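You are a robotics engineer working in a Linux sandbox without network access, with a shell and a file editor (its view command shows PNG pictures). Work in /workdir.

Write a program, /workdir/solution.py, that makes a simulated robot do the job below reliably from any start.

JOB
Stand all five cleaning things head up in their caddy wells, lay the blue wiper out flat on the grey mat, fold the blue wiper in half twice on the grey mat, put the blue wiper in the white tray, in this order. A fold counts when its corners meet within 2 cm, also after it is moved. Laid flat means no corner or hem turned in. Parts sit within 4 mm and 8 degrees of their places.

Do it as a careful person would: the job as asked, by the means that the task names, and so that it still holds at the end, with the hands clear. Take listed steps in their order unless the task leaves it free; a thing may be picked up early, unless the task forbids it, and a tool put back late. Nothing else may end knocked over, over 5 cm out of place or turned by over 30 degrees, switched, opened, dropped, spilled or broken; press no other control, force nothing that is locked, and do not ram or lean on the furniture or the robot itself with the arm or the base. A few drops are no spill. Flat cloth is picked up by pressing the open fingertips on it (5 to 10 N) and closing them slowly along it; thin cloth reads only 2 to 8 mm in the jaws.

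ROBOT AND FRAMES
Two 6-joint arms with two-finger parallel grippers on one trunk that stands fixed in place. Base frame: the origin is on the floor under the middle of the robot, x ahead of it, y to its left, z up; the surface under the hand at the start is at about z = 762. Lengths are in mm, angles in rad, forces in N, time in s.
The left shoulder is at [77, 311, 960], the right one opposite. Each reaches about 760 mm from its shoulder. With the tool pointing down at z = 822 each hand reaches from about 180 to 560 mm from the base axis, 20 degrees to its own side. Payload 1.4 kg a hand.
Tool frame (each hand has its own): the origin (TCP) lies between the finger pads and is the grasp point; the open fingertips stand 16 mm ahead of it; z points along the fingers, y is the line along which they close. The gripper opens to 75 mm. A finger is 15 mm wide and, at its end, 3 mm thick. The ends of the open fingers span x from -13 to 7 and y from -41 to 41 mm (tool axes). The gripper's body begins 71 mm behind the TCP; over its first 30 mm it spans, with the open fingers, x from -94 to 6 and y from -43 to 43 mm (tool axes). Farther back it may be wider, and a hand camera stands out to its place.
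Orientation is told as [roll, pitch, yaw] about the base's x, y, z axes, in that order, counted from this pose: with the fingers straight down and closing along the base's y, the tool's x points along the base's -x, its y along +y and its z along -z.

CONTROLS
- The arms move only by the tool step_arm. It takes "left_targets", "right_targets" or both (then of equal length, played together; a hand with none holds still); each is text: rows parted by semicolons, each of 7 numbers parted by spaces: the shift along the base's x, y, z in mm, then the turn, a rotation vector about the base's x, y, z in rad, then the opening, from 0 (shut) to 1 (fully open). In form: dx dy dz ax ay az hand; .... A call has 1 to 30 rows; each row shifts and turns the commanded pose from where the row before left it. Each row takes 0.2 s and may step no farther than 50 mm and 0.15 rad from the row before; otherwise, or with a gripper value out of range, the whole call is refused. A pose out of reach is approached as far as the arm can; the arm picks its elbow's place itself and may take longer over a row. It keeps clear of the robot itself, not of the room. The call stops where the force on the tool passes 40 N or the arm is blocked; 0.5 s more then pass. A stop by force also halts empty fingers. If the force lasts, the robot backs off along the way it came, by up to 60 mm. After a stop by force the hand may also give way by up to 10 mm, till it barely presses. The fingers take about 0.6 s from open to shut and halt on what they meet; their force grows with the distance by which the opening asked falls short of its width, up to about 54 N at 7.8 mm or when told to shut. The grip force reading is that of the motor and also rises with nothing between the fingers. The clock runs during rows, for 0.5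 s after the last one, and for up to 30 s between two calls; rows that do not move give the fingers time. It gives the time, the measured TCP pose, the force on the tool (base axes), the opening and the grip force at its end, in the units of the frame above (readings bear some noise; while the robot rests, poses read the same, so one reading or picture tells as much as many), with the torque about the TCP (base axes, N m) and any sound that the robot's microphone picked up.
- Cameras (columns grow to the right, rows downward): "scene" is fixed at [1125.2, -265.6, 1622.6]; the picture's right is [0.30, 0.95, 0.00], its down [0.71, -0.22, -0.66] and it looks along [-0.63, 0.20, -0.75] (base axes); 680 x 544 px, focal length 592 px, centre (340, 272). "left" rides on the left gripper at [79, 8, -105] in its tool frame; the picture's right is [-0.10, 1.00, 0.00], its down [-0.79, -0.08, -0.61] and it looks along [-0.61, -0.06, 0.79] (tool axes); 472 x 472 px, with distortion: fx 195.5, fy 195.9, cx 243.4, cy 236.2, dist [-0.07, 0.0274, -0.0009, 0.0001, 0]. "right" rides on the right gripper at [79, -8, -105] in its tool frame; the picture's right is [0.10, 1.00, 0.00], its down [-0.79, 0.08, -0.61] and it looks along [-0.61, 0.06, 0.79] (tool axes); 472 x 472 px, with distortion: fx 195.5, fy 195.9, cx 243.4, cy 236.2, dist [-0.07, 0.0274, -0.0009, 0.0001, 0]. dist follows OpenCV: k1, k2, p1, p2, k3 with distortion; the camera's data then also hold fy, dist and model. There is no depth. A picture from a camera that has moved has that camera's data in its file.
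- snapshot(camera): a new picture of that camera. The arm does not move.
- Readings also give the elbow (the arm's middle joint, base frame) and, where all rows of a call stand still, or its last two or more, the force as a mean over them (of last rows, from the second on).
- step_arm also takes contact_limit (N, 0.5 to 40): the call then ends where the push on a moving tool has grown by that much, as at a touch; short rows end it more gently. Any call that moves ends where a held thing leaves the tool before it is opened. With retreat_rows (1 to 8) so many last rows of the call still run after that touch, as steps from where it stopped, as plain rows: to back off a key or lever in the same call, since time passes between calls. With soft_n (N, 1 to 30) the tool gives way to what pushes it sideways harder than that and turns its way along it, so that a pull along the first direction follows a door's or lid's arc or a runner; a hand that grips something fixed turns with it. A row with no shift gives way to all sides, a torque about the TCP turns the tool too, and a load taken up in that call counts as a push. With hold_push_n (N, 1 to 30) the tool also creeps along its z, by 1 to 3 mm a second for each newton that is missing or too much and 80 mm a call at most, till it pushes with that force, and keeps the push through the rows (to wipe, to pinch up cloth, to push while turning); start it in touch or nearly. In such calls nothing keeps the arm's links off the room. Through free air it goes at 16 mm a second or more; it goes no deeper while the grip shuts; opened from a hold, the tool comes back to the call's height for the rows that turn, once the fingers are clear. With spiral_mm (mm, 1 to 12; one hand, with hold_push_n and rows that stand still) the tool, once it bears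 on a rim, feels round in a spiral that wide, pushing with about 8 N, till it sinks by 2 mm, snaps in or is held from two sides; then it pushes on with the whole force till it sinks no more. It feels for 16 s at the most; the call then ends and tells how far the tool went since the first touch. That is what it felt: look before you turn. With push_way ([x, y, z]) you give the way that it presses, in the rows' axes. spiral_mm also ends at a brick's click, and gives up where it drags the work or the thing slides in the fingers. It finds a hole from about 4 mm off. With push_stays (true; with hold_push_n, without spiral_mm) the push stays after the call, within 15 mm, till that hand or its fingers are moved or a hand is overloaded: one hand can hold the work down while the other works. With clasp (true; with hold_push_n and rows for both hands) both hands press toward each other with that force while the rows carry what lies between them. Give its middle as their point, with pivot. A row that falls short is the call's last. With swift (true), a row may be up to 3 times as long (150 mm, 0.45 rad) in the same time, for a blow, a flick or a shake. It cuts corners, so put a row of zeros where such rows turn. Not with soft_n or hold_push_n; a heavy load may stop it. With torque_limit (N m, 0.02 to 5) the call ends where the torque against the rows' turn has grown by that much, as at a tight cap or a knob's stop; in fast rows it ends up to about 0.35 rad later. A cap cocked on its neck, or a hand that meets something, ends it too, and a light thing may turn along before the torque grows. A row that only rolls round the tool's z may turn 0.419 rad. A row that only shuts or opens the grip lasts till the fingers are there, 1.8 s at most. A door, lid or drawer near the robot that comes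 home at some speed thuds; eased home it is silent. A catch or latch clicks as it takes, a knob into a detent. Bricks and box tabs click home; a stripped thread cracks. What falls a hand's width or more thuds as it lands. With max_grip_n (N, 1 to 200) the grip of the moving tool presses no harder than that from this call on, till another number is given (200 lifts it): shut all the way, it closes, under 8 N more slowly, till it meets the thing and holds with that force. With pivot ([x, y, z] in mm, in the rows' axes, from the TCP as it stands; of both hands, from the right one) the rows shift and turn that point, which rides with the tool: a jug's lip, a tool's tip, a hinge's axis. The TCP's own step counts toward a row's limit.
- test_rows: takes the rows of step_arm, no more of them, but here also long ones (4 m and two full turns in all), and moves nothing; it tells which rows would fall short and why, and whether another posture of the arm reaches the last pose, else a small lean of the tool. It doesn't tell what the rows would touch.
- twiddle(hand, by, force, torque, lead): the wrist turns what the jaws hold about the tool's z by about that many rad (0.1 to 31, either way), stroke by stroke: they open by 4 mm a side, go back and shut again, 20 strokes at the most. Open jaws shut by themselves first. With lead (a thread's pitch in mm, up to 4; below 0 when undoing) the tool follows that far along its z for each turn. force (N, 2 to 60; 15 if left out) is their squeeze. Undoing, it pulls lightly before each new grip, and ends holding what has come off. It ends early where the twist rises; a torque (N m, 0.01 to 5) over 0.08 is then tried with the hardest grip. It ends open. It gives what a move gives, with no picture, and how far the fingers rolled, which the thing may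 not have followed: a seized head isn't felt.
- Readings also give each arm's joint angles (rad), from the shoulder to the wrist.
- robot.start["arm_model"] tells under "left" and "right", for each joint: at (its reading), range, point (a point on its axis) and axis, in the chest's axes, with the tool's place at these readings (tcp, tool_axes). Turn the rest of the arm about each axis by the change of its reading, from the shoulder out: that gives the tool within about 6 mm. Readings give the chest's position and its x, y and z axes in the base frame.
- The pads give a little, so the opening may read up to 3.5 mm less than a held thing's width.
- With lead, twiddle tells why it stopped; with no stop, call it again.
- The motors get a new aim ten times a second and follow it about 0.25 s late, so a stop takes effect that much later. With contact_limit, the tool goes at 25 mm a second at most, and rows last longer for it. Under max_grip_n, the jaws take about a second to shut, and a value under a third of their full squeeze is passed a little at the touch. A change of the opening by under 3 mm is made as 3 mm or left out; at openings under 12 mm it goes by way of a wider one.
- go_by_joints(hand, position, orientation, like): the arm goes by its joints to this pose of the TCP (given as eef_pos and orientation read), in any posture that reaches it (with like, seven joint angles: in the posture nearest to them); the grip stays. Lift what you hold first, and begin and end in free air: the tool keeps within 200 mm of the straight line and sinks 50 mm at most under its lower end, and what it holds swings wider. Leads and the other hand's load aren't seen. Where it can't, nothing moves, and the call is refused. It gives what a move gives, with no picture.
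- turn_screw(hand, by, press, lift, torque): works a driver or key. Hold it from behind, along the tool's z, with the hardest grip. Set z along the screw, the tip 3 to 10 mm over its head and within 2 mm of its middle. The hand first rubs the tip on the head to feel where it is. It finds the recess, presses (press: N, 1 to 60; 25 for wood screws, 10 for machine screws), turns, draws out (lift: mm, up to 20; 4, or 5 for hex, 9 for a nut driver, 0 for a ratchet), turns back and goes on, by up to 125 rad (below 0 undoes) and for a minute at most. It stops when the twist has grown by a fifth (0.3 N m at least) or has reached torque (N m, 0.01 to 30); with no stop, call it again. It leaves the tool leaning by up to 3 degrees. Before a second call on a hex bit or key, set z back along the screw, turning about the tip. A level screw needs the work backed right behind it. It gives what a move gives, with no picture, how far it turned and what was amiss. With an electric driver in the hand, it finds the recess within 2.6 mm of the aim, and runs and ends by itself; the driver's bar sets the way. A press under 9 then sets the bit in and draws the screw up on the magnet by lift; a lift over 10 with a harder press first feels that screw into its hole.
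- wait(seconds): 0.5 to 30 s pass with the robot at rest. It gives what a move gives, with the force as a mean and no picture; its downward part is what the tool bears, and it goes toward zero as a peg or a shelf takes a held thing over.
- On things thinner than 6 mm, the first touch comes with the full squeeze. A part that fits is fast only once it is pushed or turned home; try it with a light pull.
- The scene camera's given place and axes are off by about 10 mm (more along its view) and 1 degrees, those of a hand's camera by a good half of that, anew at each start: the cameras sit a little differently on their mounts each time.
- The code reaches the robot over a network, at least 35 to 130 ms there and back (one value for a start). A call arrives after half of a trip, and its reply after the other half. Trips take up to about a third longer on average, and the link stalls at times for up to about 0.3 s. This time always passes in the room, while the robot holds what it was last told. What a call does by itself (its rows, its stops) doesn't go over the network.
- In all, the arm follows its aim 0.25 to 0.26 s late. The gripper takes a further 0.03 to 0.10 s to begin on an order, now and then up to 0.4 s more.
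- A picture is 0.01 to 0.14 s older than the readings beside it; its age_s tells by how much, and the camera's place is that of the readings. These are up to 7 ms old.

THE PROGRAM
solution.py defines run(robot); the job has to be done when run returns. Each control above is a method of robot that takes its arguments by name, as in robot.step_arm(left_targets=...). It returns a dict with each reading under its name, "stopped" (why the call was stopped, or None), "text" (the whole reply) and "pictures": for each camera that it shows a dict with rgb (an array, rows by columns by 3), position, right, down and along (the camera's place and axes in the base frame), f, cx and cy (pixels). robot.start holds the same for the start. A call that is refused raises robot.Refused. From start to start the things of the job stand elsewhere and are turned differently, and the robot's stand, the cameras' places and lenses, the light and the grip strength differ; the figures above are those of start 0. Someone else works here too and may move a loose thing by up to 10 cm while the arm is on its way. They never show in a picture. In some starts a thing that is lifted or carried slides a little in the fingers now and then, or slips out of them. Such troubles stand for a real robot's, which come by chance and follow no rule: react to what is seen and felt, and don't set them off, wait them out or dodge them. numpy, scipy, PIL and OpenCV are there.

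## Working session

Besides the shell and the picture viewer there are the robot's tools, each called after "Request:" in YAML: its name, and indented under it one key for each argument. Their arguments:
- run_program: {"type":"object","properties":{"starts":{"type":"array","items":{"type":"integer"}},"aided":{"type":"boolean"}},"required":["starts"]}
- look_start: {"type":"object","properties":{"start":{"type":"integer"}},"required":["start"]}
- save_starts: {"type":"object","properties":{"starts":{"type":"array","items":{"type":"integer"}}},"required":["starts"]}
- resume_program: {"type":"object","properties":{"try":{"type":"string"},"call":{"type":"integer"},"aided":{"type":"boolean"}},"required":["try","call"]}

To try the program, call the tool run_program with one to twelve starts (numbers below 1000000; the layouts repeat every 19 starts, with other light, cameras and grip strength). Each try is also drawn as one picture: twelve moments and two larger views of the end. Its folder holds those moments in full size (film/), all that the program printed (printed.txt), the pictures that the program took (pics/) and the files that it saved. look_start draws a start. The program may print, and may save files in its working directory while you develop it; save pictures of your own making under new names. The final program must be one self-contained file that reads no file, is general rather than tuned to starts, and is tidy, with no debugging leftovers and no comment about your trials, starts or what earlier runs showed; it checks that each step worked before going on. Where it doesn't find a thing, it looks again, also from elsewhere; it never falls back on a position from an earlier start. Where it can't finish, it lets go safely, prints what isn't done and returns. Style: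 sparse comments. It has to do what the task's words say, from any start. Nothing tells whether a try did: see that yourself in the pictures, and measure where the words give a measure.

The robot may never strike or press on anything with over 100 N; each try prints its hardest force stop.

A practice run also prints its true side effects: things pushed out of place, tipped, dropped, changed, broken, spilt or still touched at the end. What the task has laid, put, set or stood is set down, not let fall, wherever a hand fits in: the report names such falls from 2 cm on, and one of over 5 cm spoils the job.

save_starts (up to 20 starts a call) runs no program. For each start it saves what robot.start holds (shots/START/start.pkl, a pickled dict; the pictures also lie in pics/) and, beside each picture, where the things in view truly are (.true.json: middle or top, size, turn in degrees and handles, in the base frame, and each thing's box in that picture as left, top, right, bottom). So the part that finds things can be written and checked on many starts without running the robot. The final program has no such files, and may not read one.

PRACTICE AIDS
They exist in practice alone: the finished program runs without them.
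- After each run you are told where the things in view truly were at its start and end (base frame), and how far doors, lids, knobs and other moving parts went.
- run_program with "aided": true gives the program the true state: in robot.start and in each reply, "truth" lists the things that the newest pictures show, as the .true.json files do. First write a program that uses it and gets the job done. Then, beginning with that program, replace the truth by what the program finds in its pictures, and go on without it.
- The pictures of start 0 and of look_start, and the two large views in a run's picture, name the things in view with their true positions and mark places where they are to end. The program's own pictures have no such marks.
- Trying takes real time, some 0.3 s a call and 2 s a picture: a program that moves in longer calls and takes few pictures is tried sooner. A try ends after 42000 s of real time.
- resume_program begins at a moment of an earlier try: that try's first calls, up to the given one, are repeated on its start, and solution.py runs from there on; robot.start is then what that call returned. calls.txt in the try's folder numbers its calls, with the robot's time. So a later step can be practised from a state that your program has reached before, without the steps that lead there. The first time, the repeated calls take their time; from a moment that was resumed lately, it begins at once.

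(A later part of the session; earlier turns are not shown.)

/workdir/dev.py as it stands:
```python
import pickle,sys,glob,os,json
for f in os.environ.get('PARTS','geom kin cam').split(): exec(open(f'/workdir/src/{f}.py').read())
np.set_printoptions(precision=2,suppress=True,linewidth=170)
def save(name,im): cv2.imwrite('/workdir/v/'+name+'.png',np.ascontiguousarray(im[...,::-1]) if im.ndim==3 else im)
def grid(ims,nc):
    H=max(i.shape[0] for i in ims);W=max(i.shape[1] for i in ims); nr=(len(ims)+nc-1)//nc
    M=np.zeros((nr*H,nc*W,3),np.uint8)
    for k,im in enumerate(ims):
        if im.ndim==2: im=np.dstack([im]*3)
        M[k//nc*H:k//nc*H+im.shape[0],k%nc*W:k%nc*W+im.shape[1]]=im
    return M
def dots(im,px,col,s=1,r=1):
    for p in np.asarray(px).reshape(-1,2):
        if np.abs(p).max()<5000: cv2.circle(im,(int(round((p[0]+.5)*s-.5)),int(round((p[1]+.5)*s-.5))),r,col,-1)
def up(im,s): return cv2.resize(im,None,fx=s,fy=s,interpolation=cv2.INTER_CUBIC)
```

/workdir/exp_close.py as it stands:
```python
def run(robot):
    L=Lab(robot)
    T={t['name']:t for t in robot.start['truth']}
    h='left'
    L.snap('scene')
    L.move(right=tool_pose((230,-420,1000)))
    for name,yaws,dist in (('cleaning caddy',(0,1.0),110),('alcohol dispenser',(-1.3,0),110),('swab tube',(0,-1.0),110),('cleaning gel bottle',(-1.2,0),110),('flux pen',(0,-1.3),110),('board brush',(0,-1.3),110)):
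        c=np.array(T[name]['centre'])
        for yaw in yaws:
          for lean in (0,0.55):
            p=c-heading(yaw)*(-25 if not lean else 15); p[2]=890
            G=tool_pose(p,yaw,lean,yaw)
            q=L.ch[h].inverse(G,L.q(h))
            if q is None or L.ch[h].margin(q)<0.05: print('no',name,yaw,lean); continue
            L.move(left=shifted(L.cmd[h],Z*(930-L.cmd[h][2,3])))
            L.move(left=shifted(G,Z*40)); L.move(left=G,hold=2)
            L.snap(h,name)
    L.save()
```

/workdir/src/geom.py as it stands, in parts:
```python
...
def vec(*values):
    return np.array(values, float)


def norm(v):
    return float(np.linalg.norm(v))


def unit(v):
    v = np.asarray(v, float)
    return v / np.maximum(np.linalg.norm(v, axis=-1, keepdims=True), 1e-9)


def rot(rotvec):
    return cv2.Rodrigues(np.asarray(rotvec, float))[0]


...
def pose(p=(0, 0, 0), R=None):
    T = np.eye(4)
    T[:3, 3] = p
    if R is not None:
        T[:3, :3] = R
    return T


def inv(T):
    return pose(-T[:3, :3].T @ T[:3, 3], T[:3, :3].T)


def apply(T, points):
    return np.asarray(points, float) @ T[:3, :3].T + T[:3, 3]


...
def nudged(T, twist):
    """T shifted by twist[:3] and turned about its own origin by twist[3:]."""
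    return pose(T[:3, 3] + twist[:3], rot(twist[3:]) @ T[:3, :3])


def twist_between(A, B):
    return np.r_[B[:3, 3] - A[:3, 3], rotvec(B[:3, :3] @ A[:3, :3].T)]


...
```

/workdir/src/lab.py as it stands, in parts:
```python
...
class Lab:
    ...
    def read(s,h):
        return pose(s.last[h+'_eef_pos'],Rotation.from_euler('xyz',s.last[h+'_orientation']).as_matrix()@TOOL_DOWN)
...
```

View /workdir/v/a.png

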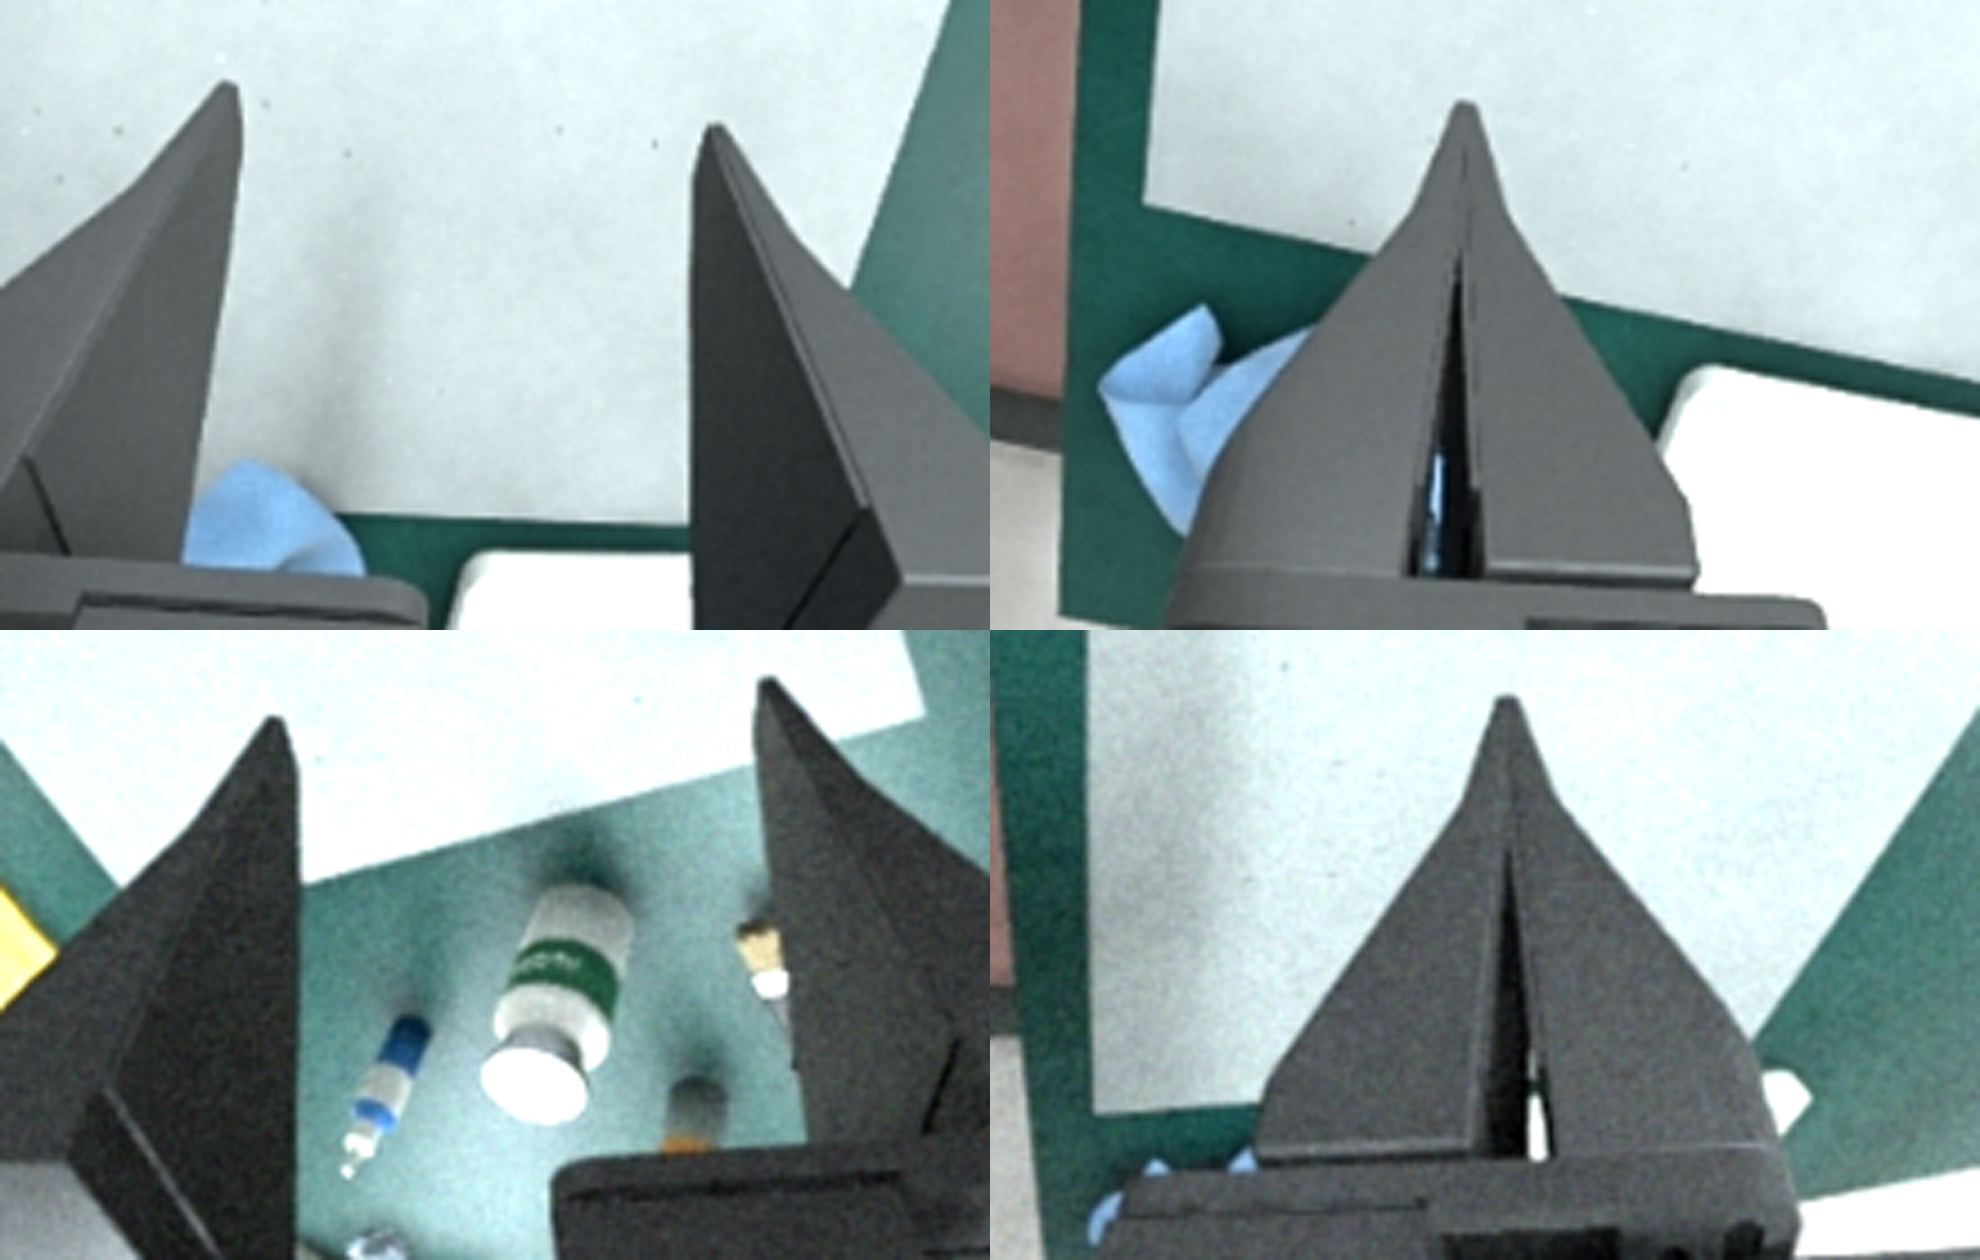

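```bash
cd /workdir; cat > src/cam.py <<'E'
# Ranges of log(red / green), log(blue / green) and brightness, where the mat reads (140, 140, 140).
COLOURS = {
    "mat": ((-0.08, 0.10), (-0.07, 0.07), (80, 215)),
    "table": ((-1.6, -0.13), (-0.25, 0.03), (12, 170)),
    "wiper": ((-0.85, -0.15), (0.14, 0.50), (28, 255)),
    "slate": ((-0.22, 0.00), (0.10, 0.32), (50, 215)),
    "white": ((-0.13, 0.12), (-0.10, 0.08), (70, 260)),
    "tray": ((-0.06, 0.12), (-0.09, 0.06), (95, 260)),
    "frosted": ((-0.15, 0.15), (-0.10, 0.08), (45, 220)),
    "black": ((-0.10, 0.25), (-0.08, 0.22), (5, 95)),
    "green": ((-1.8, -0.35), (-0.9, -0.33), (25, 170)),
    "orange": ((0.25, 1.3), (-1.9, -0.35), (55, 260)),
    "yellow": ((-0.03, 0.20), (-2.2, -0.50), (70, 260)),
    "blue": ((-2.6, -0.45), (0.28, 1.0), (35, 260)),
    "bristle": ((0.08, 0.28), (-0.50, -0.16), (50, 235)),
}


def likeness(rgb, colour):
    red, green, blue = (rgb[..., k] + 6.0 for k in range(3))
    value = np.maximum(np.maximum(red, green), blue) - 6.0
    soft = 0.035 + 1.2 / green
    (r0, r1), (b0, b1), (v0, v1) = COLOURS[colour]
    r, b = np.log(red / green), np.log(blue / green)
    out = (np.maximum(np.maximum(r0 - r, r - r1), 0) ** 2 + np.maximum(np.maximum(b0 - b, b - b1), 0) ** 2) / soft ** 2
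    out += (np.maximum(v0 - value, 0) / (0.15 * v0)) ** 2 + (np.maximum(value - v1, 0) / (0.1 * v1)) ** 2
    return np.exp(-0.5 * out)


class View:
    """A colour-balanced picture with its lens and the camera's pose."""

    def __init__(self, picture, gain=(1.06, 1.0, 1.0)):
        self.raw = np.asarray(picture["rgb"])
        self.height, self.width = self.raw.shape[:2]
        axes = np.array([picture[k] for k in ("right", "down", "along")], float).T
        self.told = pose(picture["position"], Rotation.from_matrix(axes).as_matrix())
        self.pose, self.spread = self.told, None
        self.focal = vec(picture["f"], picture.get("fy", picture["f"]))
        self.centre = vec(picture["cx"], picture["cy"]) - 0.5
        self.dist = np.array(picture.get("dist", [0] * 5), float)
        self.image = cv2.GaussianBlur(self.raw.astype(np.float32), (0, 0), 0.6) * np.float32(gain)
        self.covered = np.zeros((self.height, self.width), np.float32)
        self.maps = {}

    @property
    def eye(self):
        return self.pose[:3, 3]

    def distort(self, x, y):
        k1, k2, p1, p2, k3 = self.dist
        r2 = np.minimum(x * x + y * y, 5.0)
        gain = 1 + r2 * (k1 + r2 * (k2 + r2 * k3))
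        return (x * gain + 2 * p1 * x * y + p2 * (r2 + 2 * x * x),
                y * gain + p1 * (r2 + 2 * y * y) + 2 * p2 * x * y)

    def pixels(self, local):
        depth = np.maximum(local[..., 2], 0.01)
        bent = self.distort(local[..., 0] / depth, local[..., 1] / depth)
        return np.stack(bent, -1) * self.focal + self.centre

    def project(self, points):
        return self.pixels(apply(inv(self.pose), points))

    def rays(self, pixels):
        seen = (np.asarray(pixels, float) - self.centre) / self.focal
        flat = seen.copy()
        for _ in range(12):
            flat += 0.8 * (seen - np.stack(self.distort(flat[..., 0], flat[..., 1]), -1))
        return unit(np.concatenate([flat, np.ones_like(flat[..., :1])], -1)) @ self.pose[:3, :3].T

    def on_level(self, pixels, z):
        rays = self.rays(pixels)
        return self.eye + rays * (z - self.eye[2]) / np.minimum(rays[..., 2:], -1e-3)

    def sample(self, pixels, image=None):
        image = self.image if image is None else image
        shape = np.shape(pixels)[:-1]
        flat = np.clip(np.reshape(pixels, (-1, 2)), -10, 2000)
        padded = np.zeros(((len(flat) // 512 + 1) * 512, 2), np.float32)
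        padded[:len(flat)] = flat
        got = cv2.remap(image, padded.reshape(-1, 512, 2), None, cv2.INTER_LINEAR, borderMode=cv2.BORDER_REPLICATE)
        return got.reshape(len(padded), -1)[:len(flat)].reshape(shape + image.shape[2:])

    def shows(self, pixels, border=3):
        inside = ((pixels[..., 0] > border) & (pixels[..., 0] < self.width - 1 - border)
                  & (pixels[..., 1] > border) & (pixels[..., 1] < self.height - 1 - border))
        return inside & (self.sample(pixels, self.covered) < 0.5)

    def map(self, colour):
        if colour not in self.maps:
            self.maps[colour] = likeness(self.image, colour).astype(np.float32)
        return self.maps[colour]

    def evidence(self, points, colour):
        """How much the picture shows this colour at these places, and which of them it shows at all."""
        pixels = self.project(points)
        shown = self.shows(pixels)
        return self.sample(pixels, self.map(colour)) * shown, shown

    def cover(self, corners):
        """Marks what a convex solid with these corners hides."""
        local = apply(inv(self.pose), corners)
        pairs = np.triu_indices(len(local), 1)
        local = np.concatenate([local[pairs[0]] * f + local[pairs[1]] * (1 - f) for f in np.linspace(0, 1, 5)])
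        local = local[local[:, 2] > 0.3 * np.linalg.norm(local, axis=1)]
        if len(local) > 2:
            hull = cv2.convexHull(np.round(self.pixels(local)).astype(np.int32))
            cv2.fillConvexPoly(self.covered, hull, 1.0)
E
cat > src/shape.py <<'E'
class Shape:
    """A stack of round or oblong sections along z: (foot, top, half size at foot, at top, colour)."""

    def __init__(self, sections, step=3.0, beside=None):
        self.sections, self.step, self.beside = sections, step, beside
        self.round = np.isscalar(sections[0][2])
        self.length = max(section[1] for section in sections)
        self.radius = max(norm(np.atleast_1d(half)) for section in sections for half in section[2:4])
        self.edges = []
        for foot, top, low, high, colour in sections:
            if colour:
                self.add_solid(self.ring(low, foot), self.ring(high, top), colour)

    def ring(self, half, z):
        if self.round:
            angles = np.arange(40) * np.pi / 20
            return np.c_[half * np.cos(angles), half * np.sin(angles), np.full(40, z)]
        return np.c_[np.array([[1, -1], [1, 1], [-1, 1], [-1, -1]]) * half, np.full(4, z)]

    def add_edge(self, a, b, faces, colour):
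        count = max(1, round(norm(b - a) / self.step))
        for f in (np.arange(count) + 0.5) / count:
            self.edges.append((a + f * (b - a), unit(b - a), *faces, min(1.0, norm(b - a) / self.step), colour))
        self.table = None

    def add_solid(self, low, high, colour):
        sides = unit(np.cross(np.roll(low, -1, 0) - low, high - low))
        for k, side in enumerate(sides):
            after = (k + 1) % len(low)
            self.add_edge(low[k], low[after], (side, -Z, side - Z), colour)
            self.add_edge(high[k], high[after], (side, Z, side + Z), colour)
            self.add_edge(low[k], high[k], (side, sides[k - 1], side + sides[k - 1]), colour)

    def add_rim(self, ring, colour, hole=False):
        """The border of a level face: an edge from whichever side above it is seen."""
        for a, b in zip(ring, np.roll(ring, -1, 0)):
            self.add_edge(a, b, (Z, -Z, np.cross(b - a, -Z if hole else Z)), colour)

    def gap(self, local):
        """Distance of points from the surface, below zero inside."""
        gaps = []
        for foot, top, low, high, _ in self.sections:
            f = np.clip((local[..., 2] - foot) / (top - foot), 0, 1)
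            if self.round:
                across = [np.hypot(local[..., 0], local[..., 1]) - (low + f * (high - low))]
            else:
                across = [np.abs(local[..., k]) - (low[k] + f * (high[k] - low[k])) for k in (0, 1)]
            parts = np.array(across + [np.maximum(foot - local[..., 2], local[..., 2] - top)])
            gaps.append(np.sqrt((np.maximum(parts, 0) ** 2).sum(0)) + np.minimum(parts.max(0), 0))
        return np.min(gaps, 0)

    def outline(self, eye):
        """Points of the outline seen from eye, with tangent, outward direction, weight and colour."""
        if self.table is None:
            self.table = [np.array(column) for column in zip(*self.edges)]
        point, tangent, first, second, out, weight, colour = self.table
        toward = unit(eye - point)
        keep = ((first * toward).sum(1) > 0) != ((second * toward).sum(1) > 0)
        return point[keep], tangent[keep], unit(out[keep]), weight[keep], colour[keep]


class Body:
    """A shape at a pose, with the covariance of that pose (None where it is taken as known)."""

    def __init__(self, shape, T=None, spread=None):
        self.shape, self.pose, self.spread = shape, T, spread
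        self.found = self.share = 0.0

    def gap(self, points):
        return self.shape.gap(apply(inv(self.pose), points))


def spread_of(shift, turn):
    return np.diag(np.r_[np.broadcast_to(shift, 3), np.radians(np.broadcast_to(turn, 3))] ** 2)


def hidden(points, eye, solids):
    out = np.zeros(len(points), bool)
    if len(points) and solids:
        runs = np.r_[np.arange(2, 30, 3.0), np.arange(30, 220, 6.0)]
        along = points[:, None] + unit(eye - points)[:, None] * runs[:, None]
        for solid in solids:
            out |= solid.gap(along).min(1) < -0.3
    return out


def find_edges(view, pixels, normals, colours, reach, beside):
    """Searches along each normal for the place where its colour ends."""
    offsets = np.arange(-reach - 3, reach + 3.01, 0.5)
    profile = view.sample(pixels[:, None] + normals[:, None] * offsets[:, None])
    width = len(offsets) - 12
    part = lambda shift: profile[:, 6 + shift:6 + shift + width]
    inner, outer = (part(-3) + part(-4)) / 2, (part(3) + part(4)) / 2
    slope = np.linalg.norm(part(1) - part(-1), axis=2)
    score = np.zeros(slope.shape)
    for colour in set(colours):
        rows = colours == colour
        other = likeness(outer[rows], beside) if beside else 1 - likeness(outer[rows], colour)
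        if colour == "slate":
            other = np.maximum(other, np.clip((inner[rows].sum(2) / (outer[rows].sum(2) + 1) - 1.1) * 4, 0, 1))
        score[rows] = likeness(inner[rows], colour) * other
    score *= slope / (slope + 0.06 * inner.max(2) + 3) * np.exp(-0.4 * (offsets[6:-6] / reach) ** 2)
    score[:, 1:-1] *= (slope[:, 1:-1] >= slope[:, :-2]) & (slope[:, 1:-1] >= slope[:, 2:])
    best = score[:, 1:-1].argmax(1) + 1
    rows = np.arange(len(pixels))
    before, peak, after = (slope[rows, best + k] for k in (-1, 0, 1))
    found = offsets[6:-6][best] + 0.25 * (before - after) / np.minimum(before - 2 * peak + after, -1e-3)
    found = pixels + normals * found[:, None]
    return found, (score[rows, best] > 0.15) & view.shows(found)


def match_outline(view, body, reach, solids):
    point, tangent, out, weight, colour = body.shape.outline(apply(inv(body.pose), view.eye))
    world = apply(body.pose, point)
    pixels = view.project(world)
    keep = view.shows(pixels)
    keep[keep] = ~hidden(world[keep], view.eye, solids)
    if not keep.any():
        return None
    point, world, pixels, weight = point[keep], world[keep], pixels[keep], weight[keep]
    tangent = view.project(world + 0.1 * tangent[keep] @ body.pose[:3, :3].T) - pixels
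    normal = unit(np.c_[tangent[:, 1], -tangent[:, 0]])
    outward = view.project(world + 0.1 * out[keep] @ body.pose[:3, :3].T) - pixels
    normal *= np.where((outward * normal).sum(1) < 0, -1, 1)[:, None]
    weight = weight * np.minimum(np.linalg.norm(tangent, axis=1) * 10 * body.shape.step / 3, 1.5)
    found, good = find_edges(view, pixels, normal, colour[keep], reach, body.shape.beside)
    return point[good], found[good], normal[good], weight[good], weight.sum()


def align(views, bodies, reaches=(8, 4, 2, 2), others=()):
    """Moves the uncertain cameras and bodies until the outlines lie on the pictures' edges."""
    free = [item for item in (*views, *bodies) if item.spread is not None]
    slot = {id(item): slice(6 * k, 6 * k + 6) for k, item in enumerate(free)}
    start = [item.pose for item in free]
    prior = np.zeros((6 * len(free),) * 2)
    for item in free:
        prior[slot[id(item)], slot[id(item)]] = np.linalg.inv(item.spread)
    x = np.zeros(len(prior))
    solids = [body for body in (*bodies, *others) if body.shape.length > 3]
    for reach in reaches:
        matches = [(view, body, match_outline(view, body, reach, solids)) for view in views for body in bodies]
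        matches = [match for match in matches if match[2] is not None]
        for scale in (reach / 2, reach / 4, reach / 5):
            info, pull = np.zeros_like(prior), np.zeros_like(x)
            tally = {id(body): [0.0, 1e-6] for body in bodies}
            for view, body, (point, found, normal, weight, total) in matches:
                world = apply(body.pose, point)
                pixels = view.project(world)
                miss = ((pixels - found) * normal).sum(1)
                slope = np.stack([((view.project(world + 0.1 * a) - pixels) * normal).sum(1) * 10 for a in (X, Y, Z)], 1)
                J = np.zeros((len(point), len(x)))
                for item, sign in ((view, -1), (body, 1)):
                    if id(item) in slot:
                        J[:, slot[id(item)]] = sign * np.c_[slope, np.cross(world - item.pose[:3, 3], slope)]
                w = weight / (1 + (miss / max(scale, 0.5)) ** 2) ** 2 / (0.7 + 0.3 * reach) ** 2 * 2
                info += J.T @ (J * w[:, None])
                pull += J.T @ (w * miss)
                tally[id(body)][0] += weight[np.abs(miss) < 1.2].sum()
                tally[id(body)][1] += total
            if free:
                x -= np.linalg.solve(info + prior, pull + prior @ x)
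            for item, first in zip(free, start):
                item.pose = nudged(first, x[slot[id(item)]])
    for body in bodies:
        body.found, body.share = tally[id(body)][0], tally[id(body)][0] / tally[id(body)][1]
    for item in free:
        item.info = info[slot[id(item)], slot[id(item)]]
E
cat > src/models.py <<'E'
TABLE, MAT_TOP = 760.0, 762.0
MAT_HALF = vec(193, 198)
CADDY_TOP, WELL_FLOOR = 34.5, 4.0
# Each well's place along the caddy and its half size.
WELLS = {"alcohol dispenser": (-76.0, 23.0), "swab tube": (-24.0, 16.0), "flux pen": (13.0, 9.0),
         "board brush": (46.5, (11.5, 7.5)), "gel bottle": (85.0, 12.5)}
SHAPES = {
    "alcohol dispenser": Shape([(0, 37, 21.5, 21.5, "white"), (37, 59, 21.7, 21.7, "green"), (59, 63, 21.5, 21.5, "white"),
                                (63, 72, 21.5, 13, "white"), (72, 84, 13, 13, None), (84, 92, 14, 18, None)]),
    "swab tube": Shape([(0, 38, 14.5, 14.5, "frosted"), (38, 66, 14.7, 14.7, "orange"), (66, 72, 14.5, 14.5, None),
                        (72, 86, 15.5, 15.5, "orange")]),
    "flux pen": Shape([(0, 86, 7.5, 7.5, "yellow"), (86, 120, 7, 6, "black")]),
    "board brush": Shape([(0, 98, (10, 6), (10, 6), "black"), (98, 110, (10, 5), (10, 5), None),
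                          (110, 129, (9.5, 4), (9.5, 4), "bristle")]),
    "gel bottle": Shape([(0, 35, 11, 11, "blue"), (35, 57, 11.2, 11.2, "white"), (57, 65, 11, 7, "blue"),
                         (65, 75, 7, 7, "white"), (75, 88, 3, 2, None)]),
}


def mat_shape():
    shape = Shape([(-2, 0, MAT_HALF, MAT_HALF, None)], step=9, beside="table")
    shape.add_rim(shape.ring(MAT_HALF, 0), "mat")
    return shape


def caddy_shape():
    shape = Shape([(0, CADDY_TOP, (105, 28), (105, 28), None)], step=4)
    shape.add_rim(shape.ring((105, 28), CADDY_TOP), "slate")
    for place, half in WELLS.values():
        shape.add_rim(Shape([(0, 1, half, half, None)]).ring(half, CADDY_TOP) + place * X, "slate", hole=True)
    return shape


MAT, CADDY = mat_shape(), caddy_shape()
TRAY = Shape([(0, 25, (109, 109), (110, 110), "tray")], step=8)
E
sed -i "s/'geom kin cam'/'geom kin cam shape models'/" dev.py
cat >> dev.py <<'E'
def truth_pose(t):
    n=t['name']; c=np.array(t['centre']); L=t['size'][2]; yaw=np.radians(t['yaw'])
    R=rot(yaw*Z)
    if t['tilt']>45: R=R@rot(np.pi/2*X)
    return pose(c-R[:,2]*L/2,R)
def tdict(tr): return {t['name'].replace('cleaning gel','gel'):t for t in tr}
def outline_im(v,bodies,s=3,reach=2,box=None,others=()):
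    im=up(np.clip(v.image,0,255).astype(np.uint8),s); allp=[]
    for b in bodies:
        p=b.shape.outline(apply(inv(b.pose),v.eye))[0]; w=apply(b.pose,p); w=w[~hidden(w,v.eye,[x for x in (*bodies,*others) if x.shape.length>3])]
        px=v.project(w); px=px[v.shows(px)]; allp.append(px); dots(im,px,(255,0,0),s)
        m=match_outline(v,b,reach,[x for x in (*bodies,*others) if x.shape.length>3])
        if m is not None: dots(im,m[1],(0,255,0),s)
    if box=='auto':
        a=np.concatenate(allp)
        if len(a): lo=np.maximum(a.min(0)-12,0).astype(int); hi=(a.max(0)+12).astype(int); im=im[lo[1]*s:hi[1]*s,lo[0]*s:hi[0]*s]
    return im
E
cat > an7.py <<'E'
exec(open('dev.py').read())
# close-up pictures: camera pose from mat + all things (truth), then look at outlines
res=[];ims=[]
for s in (0,5):
    D=pickle.load(open(f'runs/005_start{s}/log.pkl','rb')); T=tdict(D['start']['truth'])
    mat=Body(MAT,pose(T['grey mat']['top']))
    B={n:Body(SHAPES[n],truth_pose(T[n])) for n in SHAPES}; B['caddy']=Body(CADDY,truth_pose(T['cleaning caddy']))
    for k,e in enumerate(D['log']):
        v=View(e['pic']); v.spread=spread_of(12,3)
        t0=time.time(); align([v],[mat,*B.values()],(20,14,8,4,2,2))
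        tw=twist_between(v.told,v.pose)
        print(s,k,'%.1f'%(time.time()-t0),tw[:3],np.degrees(tw[3:]),[round(b.share,2) for b in (mat,*B.values())])
        res.append((s,k,v.pose))
        if s==0 and k in (2,6,10,12): ims.append(outline_im(v,[mat,*B.values()])[:750])
pickle.dump(res,open('close.pkl','wb'))
save('a',grid(ims[:2],1));save('b',grid(ims[2:],1))
E
python3 an7.py | sed 's/np.float64//g'
```

```text
0 0 0.3 [-8.91 -1.54 12.36] [ 0.56 -0.17 -0.42] [(0.94), (0.77), (0.81), (0.83), (0.65), (0.78), (0.98)]
0 1 0.2 [ 7.01 -4.65 -0.01] [-0.29  1.16  1.84] [(0.6), (0.4), (0.62), 0.0, (0.56), (0.79), (0.82)]
0 2 0.2 [ 5.84 -7.66  0.08] [-1.38  1.44  1.88] [(0.98), (0.34), (0.55), 0.0, (0.51), (0.5), (0.76)]
0 3 0.1 [ 8.94 -5.07 -2.26] [0.9  0.85 2.06] [0.0, 0.0, (0.7), 0.0, 0.0, (0.86), (0.73)]
0 4 0.1 [ 8.36 -1.78 -0.21] [-0.23 -0.02  2.47] [0.0, 0.0, (0.86), 0.0, 0.0, 0.0, (0.7)]
0 5 0.2 [-4.16 -4.84  3.43] [1.39 0.24 2.38] [(0.19), (0.62), (0.33), (0.63), (0.44), (0.75), 0.0]
0 6 0.2 [-6.97 -4.26  3.14] [0.8  1.72 2.05] [(0.55), (0.46), (0.0), (0.75), (0.6), (0.77), 0.0]
0 7 0.2 [ 6.82 -6.55  2.2 ] [1.45 0.84 2.22] [(0.38), (0.49), (0.51), 0.0, (0.56), (0.71), (0.94)]
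0 8 0.2 [ 4.92 -3.5   6.44] [-0.41  1.52  2.12] [(0.85), (0.52), (0.44), 0.0, (0.7), (0.68), (0.92)]
0 9 0.2 [ 6.75 -7.35  2.01] [0.96 1.11 1.95] [(0.4), (0.58), (0.71), 0.0, (0.64), (0.27), (0.79)]
0 10 0.2 [ 4.37 -7.31  2.12] [-0.54  1.3   2.4 ] [(0.64), (0.42), (0.78), 0.0, (0.6), (0.48), (0.79)]
0 11 0.3 [-3.54 -6.45  3.34] [0.86 0.52 2.36] [(0.4), (0.51), (0.77), (0.88), (0.66), (0.45), (0.69)]
0 12 0.3 [-6.71 -6.21  3.23] [-0.11  1.71  2.18] [(0.53), (0.57), (0.74), (0.92), (0.67), (0.58), (0.66)]
0 13 0.1 [-7.42 -4.81  4.44] [0.49 1.95 2.27] [(0.59), (0.48), (1.0), 0.0, (0.69), (0.72), 0.0]
0 14 0.1 [ 3.69 -4.32  6.41] [-0.58  1.86  1.72] [(0.98), 0.0, 0.0, 0.0, 0.0, (0.81), 0.0]
0 15 0.3 [ 7.6  -6.52  5.28] [1.09 1.33 2.21] [(0.47), (0.32), (0.84), (0.77), (0.73), (0.58), (0.52)]
0 16 0.3 [ 4.06 -7.46  5.02] [-0.02  1.24  2.84] [(0.85), (0.48), (0.84), (0.73), (0.64), (0.7), (0.81)]
0 17 0.2 [-5.02 -1.44  2.87] [0.47 0.19 2.21] [(0.32), (0.43), (0.76), (0.86), (0.55), (0.81), (0.94)]
0 18 0.2 [-6.74 -3.04  1.59] [0.05 2.04 1.73] [(0.59), (0.56), (0.73), (0.89), (0.52), (0.82), 0.0]
0 19 0.3 [ 6.77 -6.01  2.54] [0.99 0.98 1.97] [(0.3), (0.54), (0.65), (0.83), (0.71), (0.64), (0.76)]
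0 20 0.3 [ 3.07 -5.5   1.8 ] [-0.29  0.88  2.45] [(0.56), (0.46), (0.62), (0.75), (0.44), (0.66), (0.78)]
0 21 0.2 [-5.14 -2.18  3.04] [0.31 0.35 2.23] [(0.18), (0.35), (0.83), (0.9), (0.59), (0.8), 0.0]
0 22 0.2 [-6.93 -2.38  2.19] [0.12 2.07 1.97] [(0.49), (0.48), (0.73), (0.87), (0.64), (0.79), 0.0]
5 0 0.4 [ 1.18 -4.81 10.74] [-0.38 -1.44 -0.37] [(0.99), (0.65), (0.67), (0.83), (0.64), (0.79), (0.9)]
5 1 0.1 [-14.81  -0.02   2.01] [-0.85 -3.47  1.35] [(0.56), (0.18), 0.0, 0.0, 0.0, 0.0, (0.81)]
5 2 0.1 [ 2.48 -2.32 11.26] [-2.43 -0.83  1.77] [0.0, 0.0, 0.0, 0.0, 0.0, (0.0), (0.39)]
5 3 0.1 [-12.07  13.93   4.03] [-0.22 -4.88  1.88] [(0.6), (0.45), 0.0, 0.0, 0.0, 0.0, (0.74)]
5 4 0.2 [-22.33  -6.82   3.49] [-1.99 -4.64  1.3 ] [(0.86), (0.39), 0.0, 0.0, 0.0, (0.62), (0.89)]
5 5 0.2 [-25.35   1.59   3.64] [ 1.91 -5.07  1.19] [(0.7), (0.45), (0.57), (0.63), (0.58), (0.62), (0.5)]
5 6 0.2 [-24.43   7.09   1.89] [ 2.21 -4.72  0.7 ] [(0.8), (0.49), (0.56), (0.42), (0.49), (0.47), (0.54)]
5 7 0.3 [-25.08  16.13   5.59] [ 0.31 -6.39  1.42] [(0.26), (0.27), (0.73), (0.73), (0.47), (0.74), (0.47)]
5 8 0.3 [-22.25  22.23   1.13] [ 2.57 -4.79  1.35] [(0.56), (0.45), (0.78), (0.58), (0.45), (0.53), (0.71)]
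5 9 0.2 [-14.81  10.97   3.47] [-0.92 -5.76  1.4 ] [(0.39), (0.43), 0.0, (0.73), (0.31), (0.67), (0.62)]
5 10 0.2 [-16.19  17.25   6.23] [ 0.95 -5.05  1.56] [(0.63), (0.38), 0.0, (0.52), (0.44), (0.67), (0.79)]
5 11 0.2 [-6.23 -4.11 -2.7 ] [ 0.   -4.04  1.19] [(0.7), (0.48), 0.0, (0.72), (0.0), (0.61), (0.82)]
5 12 0.2 [-23.89  -3.77   5.1 ] [-0.43 -4.91  1.31] [(0.78), (0.44), 0.0, (0.79), (0.5), (0.68), (0.8)]
5 13 0.2 [-19.12  -2.49   1.51] [ 1.01 -4.83  1.33] [(0.72), (0.48), (0.39), (0.78), (0.45), (0.72), (0.58)]
5 14 0.2 [-25.08   0.53   1.71] [ 1.07 -5.31  1.11] [(0.52), (0.5), (0.54), (0.73), (0.44), (0.47), (0.79)]
5 15 0.3 [-21.04  17.4   10.71] [-0.54 -5.84  1.49] [(0.18), (0.46), (0.66), (0.81), (0.49), (0.73), (0.77)]
5 16 0.3 [-17.94  24.65   3.85] [ 1.33 -5.35  1.23] [(0.52), (0.36), (0.63), (0.75), (0.54), (0.61), (0.82)]
5 17 0.3 [-23.91  -4.61   3.16] [ 0.05 -5.28  1.73] [(0.58), (0.26), (0.56), (0.63), (0.44), (0.58), (0.61)]
5 18 0.2 [-23.88  -6.52   2.79] [-0.2  -5.47  1.46] [(0.61), (0.39), (0.5), (0.77), (0.21), (0.6), (0.72)]
5 19 0.2 [ 3.55 21.01 -9.67] [-5.3  -1.58 -2.32] [(0.26), (0.01), 0.0, (0.24), (0.26), (0.08), (0.15)]
5 20 0.2 [-7.51  3.35 -7.98] [ 0.31 -5.08  0.07] [(0.51), (0.1), 0.0, (0.0), (0.26), (0.02), (0.05)]
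```

View /workdir/v/b.png

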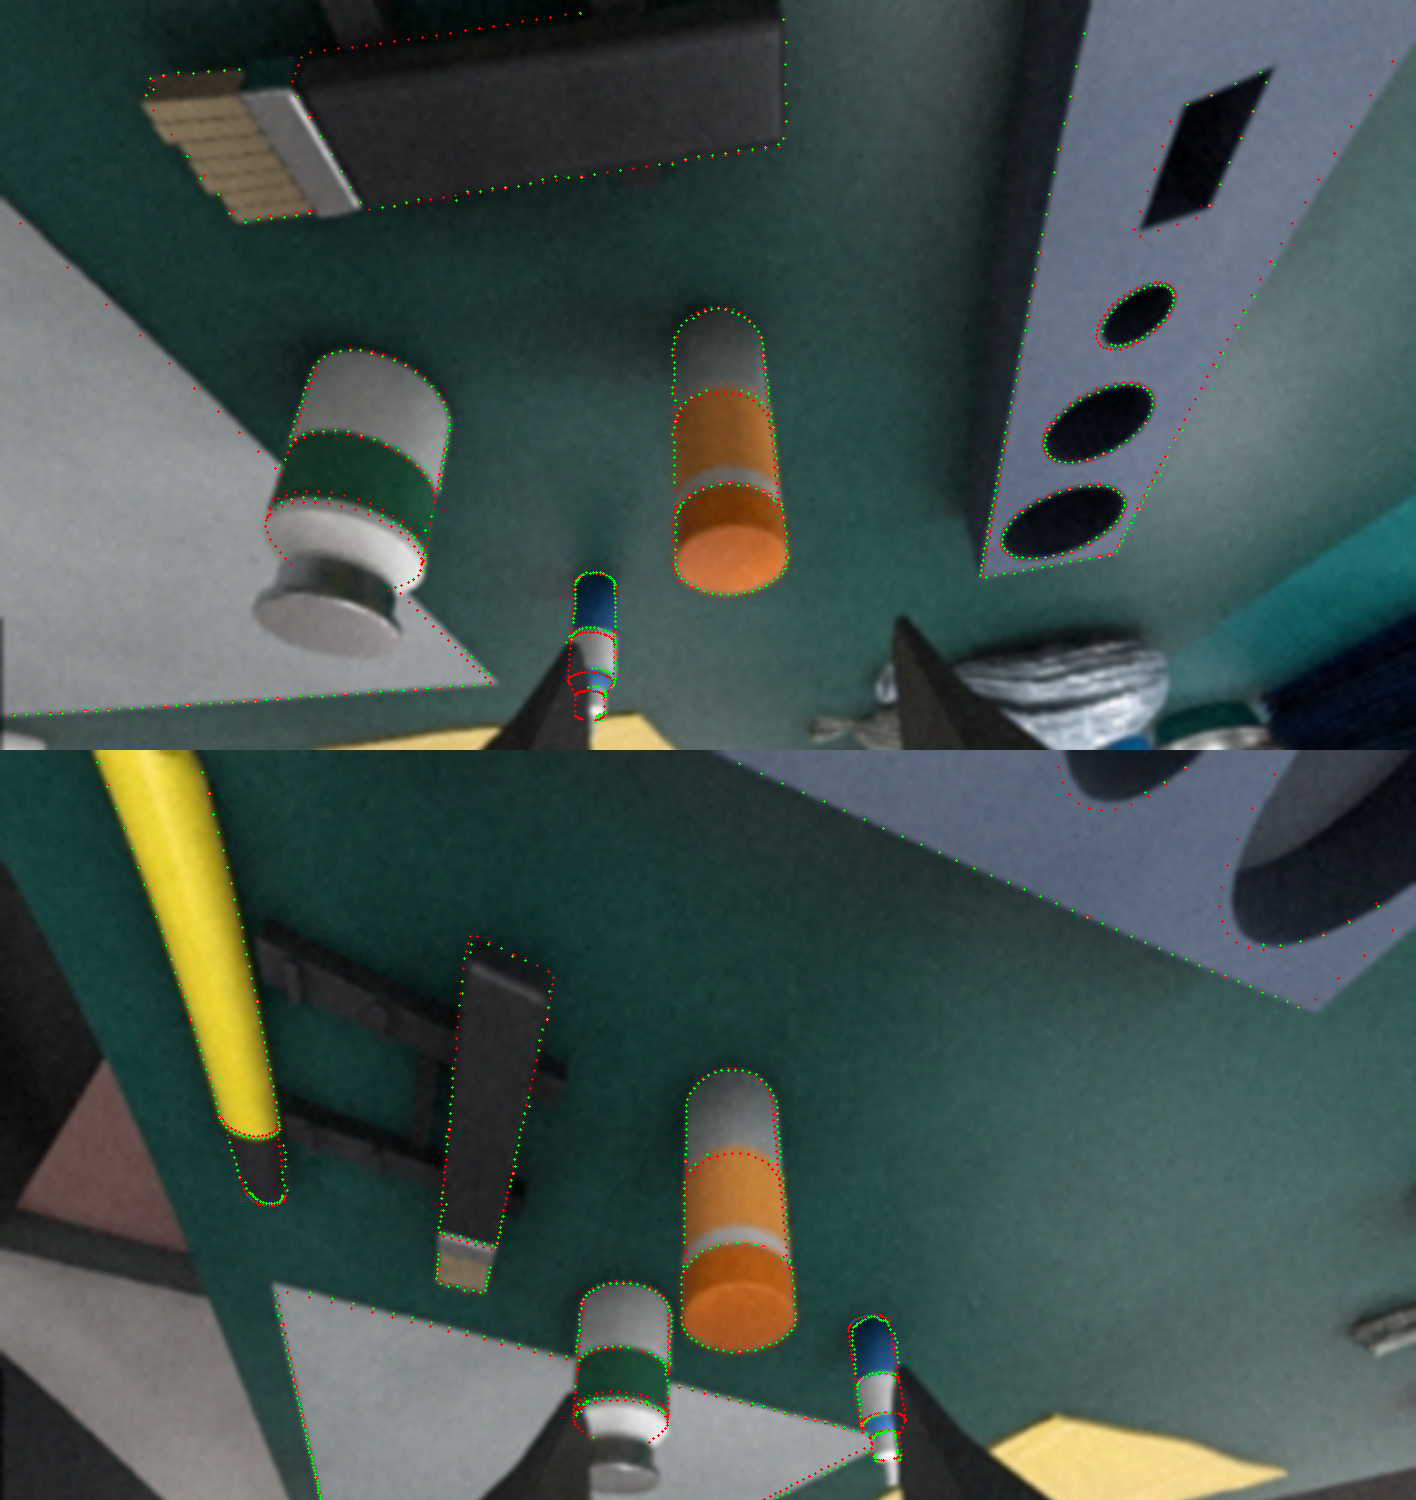

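```bash
cd /workdir; cat > an8.py <<'E'
exec(open('dev.py').read())
from scipy.spatial import cKDTree
P=dict(mx=193,my=198,mz=0.0,ct=35,cl=105,cw=28,w0=-76,w1=-24,w2=13,w3=46.5,w4=85,r0=23,r1=16,r2=9,r3=11.5,r3b=7.5,r4=12.5,
 a_r=21.5,a_l=21.7,a_1=37,a_2=59,a_3=63,a_4=72,a_n=13, s_r=14.5,s_l=14.7,s_1=38,s_2=66,s_3=72,s_4=86,s_c=15.5,
 p_0=0.0,p_r=7.5,p_1=86,p_c=7,p_t=6,p_2=120,b_0=0.0,b_x=10,b_y=6,b_1=98,b_2=110,b_3=128,b_bx=9.5,b_by=4,g_r=11,g_l=11.2,g_1=35,g_2=57,g_3=65,g_n=7,g_4=75,g_c=7,cx=0.0,cy=0.0)
P={k:v+0.013 for k,v in P.items()}
def mk(name,p):
    p=type('o',(),p)
    if name=='mat':
        s=Shape([(-2,0,MAT_HALF,MAT_HALF,None)],step=9,beside='table'); s.add_rim(s.ring((p.mx,p.my),p.mz),'mat'); return s
    if name=='caddy':
        s=Shape([(0,34,(104,27),(104,27),None)],step=4); s.add_rim(s.ring((p.cl,p.cw),p.ct)+vec(p.cx,p.cy,0),'slate')
        for w,h in ((p.w0,p.r0),(p.w1,p.r1),(p.w2,p.r2),(p.w3,(p.r3,p.r3b)),(p.w4,p.r4)): s.add_rim(Shape([(0,1,h,h,None)]).ring(h,p.ct)+w*X+p.cy*Y,'slate',hole=True)
        return s
    return Shape({"alcohol dispenser":[(0,p.a_1,p.a_r,p.a_r,"white"),(p.a_1,p.a_2,p.a_l,p.a_l,"green"),(p.a_2,p.a_3,p.a_r,p.a_r,"white"),(p.a_3,p.a_4,p.a_r,p.a_n,"white"),(72,84,13,13,None),(84,92,14,18,None)],
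    "swab tube":[(0,p.s_1,p.s_r,p.s_r,"frosted"),(p.s_1,p.s_2,p.s_l,p.s_l,"orange"),(66,72,14.5,14.5,None),(p.s_3,p.s_4,p.s_c,p.s_c,"orange")],
    "flux pen":[(p.p_0,p.p_1,p.p_r,p.p_r,"yellow"),(p.p_1,p.p_2,p.p_c,p.p_t,"black")],
    "board brush":[(p.b_0,p.b_1,(p.b_x,p.b_y),(p.b_x,p.b_y),"black"),(98,110,(10,5),(10,5),None),(p.b_2,p.b_3,(p.b_bx,p.b_by),(p.b_bx,p.b_by),"bristle")],
    "gel bottle":[(0,p.g_1,p.g_r,p.g_r,"blue"),(p.g_1,p.g_2,p.g_l,p.g_l,"white"),(p.g_2,p.g_3,p.g_r,p.g_n,"blue"),(p.g_3,p.g_4,p.g_c,p.g_c,"white"),(75,88,3,2,None)]}[name])
names=['mat','caddy',*SHAPES]; P0=dict(P); keys=list(P)
cal=pickle.load(open('cal.pkl','rb')); close=pickle.load(open('close.pkl','rb'))
scenes=[]
for run,s in (('005',0),('005',5),('004',0),('004',3),('004',7)):
    D=pickle.load(open(f'runs/{run}_start{s}/log.pkl','rb')); T=tdict(D['start']['truth']); V=[]
    for k,e in enumerate(D['log']):
        if run=='004' and 0<k<23: continue
        if run=='005' and s==5 and k in (2,19,20): continue
        v=View(e['pic']); v.raw=None; v.pose=cal[s]['rows'][k]['C'] if run=='004' else [r[2] for r in close if r[:2]==(s,k)][0]; V.append(v)
    B={n:Body(None,truth_pose(T[n])) for n in SHAPES}; B['caddy']=Body(None,truth_pose(T['cleaning caddy'])); B['mat']=Body(None,pose(T['grey mat']['top']))
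    for b in B.values(): b.p0=b.pose
    scenes.append((V,B))
for it,reach in enumerate((4,3,2,2,2)):
    S={n:mk(n,P) for n in names}; pts={n:np.array([e[0] for e in S[n].edges]) for n in names}; dP={}
    pre={'mat':'m','caddy':'cwr','alcohol dispenser':'a','swab tube':'s','flux pen':'p','board brush':'b','gel bottle':'g'}
    for n in names:
        dP[n]=np.zeros((len(pts[n]),3,len(keys)))
        for i,k in enumerate(keys):
            if k[0] in pre[n]: dP[n][:,:,i]=(np.array([e[0] for e in mk(n,{**P,k:P[k]+1e-4}).edges])-pts[n])/1e-4
    items=[x for V,B in scenes for x in (*V,*B.values())]; sl={id(x):np.arange(6)+6*i for i,x in enumerate(items)}; N=6*len(items); H=np.zeros((N+len(keys),)*2); g=np.zeros(len(H)); allm={n:[] for n in names}
    for V,B in scenes:
        for n,b in B.items():
            b.shape=S[n]; i=sl[id(b)]; sd=np.r_[.35,.35,.2,np.radians([.1,.1,.35])]
            if n in('flux pen','board brush'): sd=np.r_[.6,.6,.6,np.radians([.5,.5,.5])]
            H[i,i]+=1/sd**2; g[i]+=twist_between(b.p0,b.pose)/sd**2
        for v in V:
            i=sl[id(v)]; H[i,i]+=1/np.r_[[20]*3,[.1]*3]**2
            for n,b in B.items():
                m=match_outline(v,b,reach,[x for k,x in B.items() if k!='mat'])
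                if m is None or len(m[0])<6: continue
                point,found,normal,weight,tot=m; idx=cKDTree(pts[n]).query(point)[1]
                world=apply(b.pose,point); px=v.project(world); miss=((px-found)*normal).sum(1)
                slope=np.stack([((v.project(world+.1*a)-px)*normal).sum(1)*10 for a in (X,Y,Z)],1)
                J=np.c_[-slope,-np.cross(world-v.eye,slope),slope,np.cross(world-b.pose[:3,3],slope),np.einsum('ni,nik->nk',slope@b.pose[:3,:3],dP[n][idx])]
                I=np.r_[sl[id(v)],sl[id(b)],N+np.arange(len(keys))]; w=weight/(1+(miss/(reach/3))**2)**2
                H[np.ix_(I,I)]+=J.T@(J*w[:,None]); g[I]+=J.T@(w*miss); allm[n].append(miss)
    for i,k in enumerate(keys): sd=0.2 if k in('cx','mz') else 4; H[N+i,N+i]+=1/sd**2; g[N+i]+=(P[k]-P0[k])/sd**2
    d=-np.linalg.solve(H,g)
    for x in items: x.pose=nudged(x.pose,d[sl[id(x)]])
    for i,k in enumerate(keys): P[k]+=d[N+i]
    print({n:round(float(np.median(np.abs(np.concatenate(m)))),2) for n,m in allm.items()})
print({k:round(float(v),2) for k,v in P.items()})
for V,B in scenes: print([np.round(twist_between(b.p0,b.pose)[:3],1).tolist() for b in B.values()])
E
time python3 an8.py
```

```text
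{'mat': 0.1, 'caddy': 0.83, 'alcohol dispenser': 1.01, 'swab tube': 0.86, 'flux pen': 0.79, 'board brush': 0.97, 'gel bottle': 0.75}
{'mat': 0.09, 'caddy': 0.24, 'alcohol dispenser': 0.41, 'swab tube': 0.38, 'flux pen': 0.39, 'board brush': 0.49, 'gel bottle': 0.36}
{'mat': 0.08, 'caddy': 0.16, 'alcohol dispenser': 0.23, 'swab tube': 0.25, 'flux pen': 0.27, 'board brush': 0.36, 'gel bottle': 0.22}
{'mat': 0.08, 'caddy': 0.15, 'alcohol dispenser': 0.19, 'swab tube': 0.21, 'flux pen': 0.25, 'board brush': 0.35, 'gel bottle': 0.19}
{'mat': 0.08, 'caddy': 0.15, 'alcohol dispenser': 0.17, 'swab tube': 0.2, 'flux pen': 0.25, 'board brush': 0.34, 'gel bottle': 0.18}
{'mx': 195.3, 'my': 200.33, 'mz': -0.85, 'ct': 34.24, 'cl': 105.98, 'cw': 28.97, 'w0': -76.02, 'w1': -24.02, 'w2': 14.03, 'w3': 48.06, 'w4': 86.08, 'r0': 22.51, 'r1': 15.47, 'r2': 7.86, 'r3': 10.68, 'r3b': 6.66, 'r4': 11.65, 'a_r': 22.22, 'a_l': 21.81, 'a_1': 34.53, 'a_2': 60.39, 'a_3': 60.45, 'a_4': 70.08, 'a_n': 19.0, 's_r': 15.02, 's_l': 15.26, 's_1': 35.01, 's_2': 67.8, 's_3': 70.86, 's_4': 84.42, 's_c': 15.5, 'p_0': 0.63, 'p_r': 7.48, 'p_1': 88.26, 'p_c': 7.87, 'p_t': 6.77, 'p_2': 118.69, 'b_0': -0.47, 'b_x': 10.01, 'b_y': 4.28, 'b_1': 97.73, 'b_2': 109.53, 'b_3': 127.8, 'b_bx': 9.29, 'b_by': 5.3, 'g_r': 10.92, 'g_l': 11.39, 'g_1': 32.67, 'g_2': 54.87, 'g_3': 62.72, 'g_n': 8.34, 'g_4': 73.18, 'g_c': 6.72, 'cx': 0.06, 'cy': -0.18}
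[[-0.3, -0.4, 0.3], [0.3, -0.1, 0.1], [0.1, 0.5, -0.5], [0.2, -0.7, -0.9], [-0.2, 0.2, -0.1], [-0.0, 0.1, 0.1], [0.1, 0.2, -0.2]]
[[0.1, -0.1, 0.2], [0.2, -0.3, 0.2], [0.5, 0.1, -0.2], [-0.0, -0.5, -1.0], [-0.3, 0.1, -0.0], [-0.2, -0.2, -0.0], [0.1, 0.6, -0.2]]
[[-0.2, -0.4, 0.3], [0.2, 0.1, 0.0], [0.2, -0.1, -0.5], [0.3, 0.3, -0.5], [-0.1, 0.2, -0.1], [-0.1, 0.1, -0.0], [0.0, -0.1, -0.1]]
[[0.3, 0.0, 0.2], [-0.2, 0.2, 0.0], [0.3, -0.3, -0.1], [-0.5, 0.3, -0.3], [0.0, -0.2, 0.0], [0.1, 0.1, -0.1], [-0.2, -0.1, -0.1]]
[[0.4, -0.1, 0.3], [-0.0, -0.1, -0.1], [-0.1, -0.0, -0.4], [-0.5, 0.6, -0.7], [-0.5, 0.4, 0.0], [0.0, -0.1, 0.1], [0.2, -0.2, -0.2]]
real	0m27.745s
user	0m31.041s
sys	0m0.821s
```

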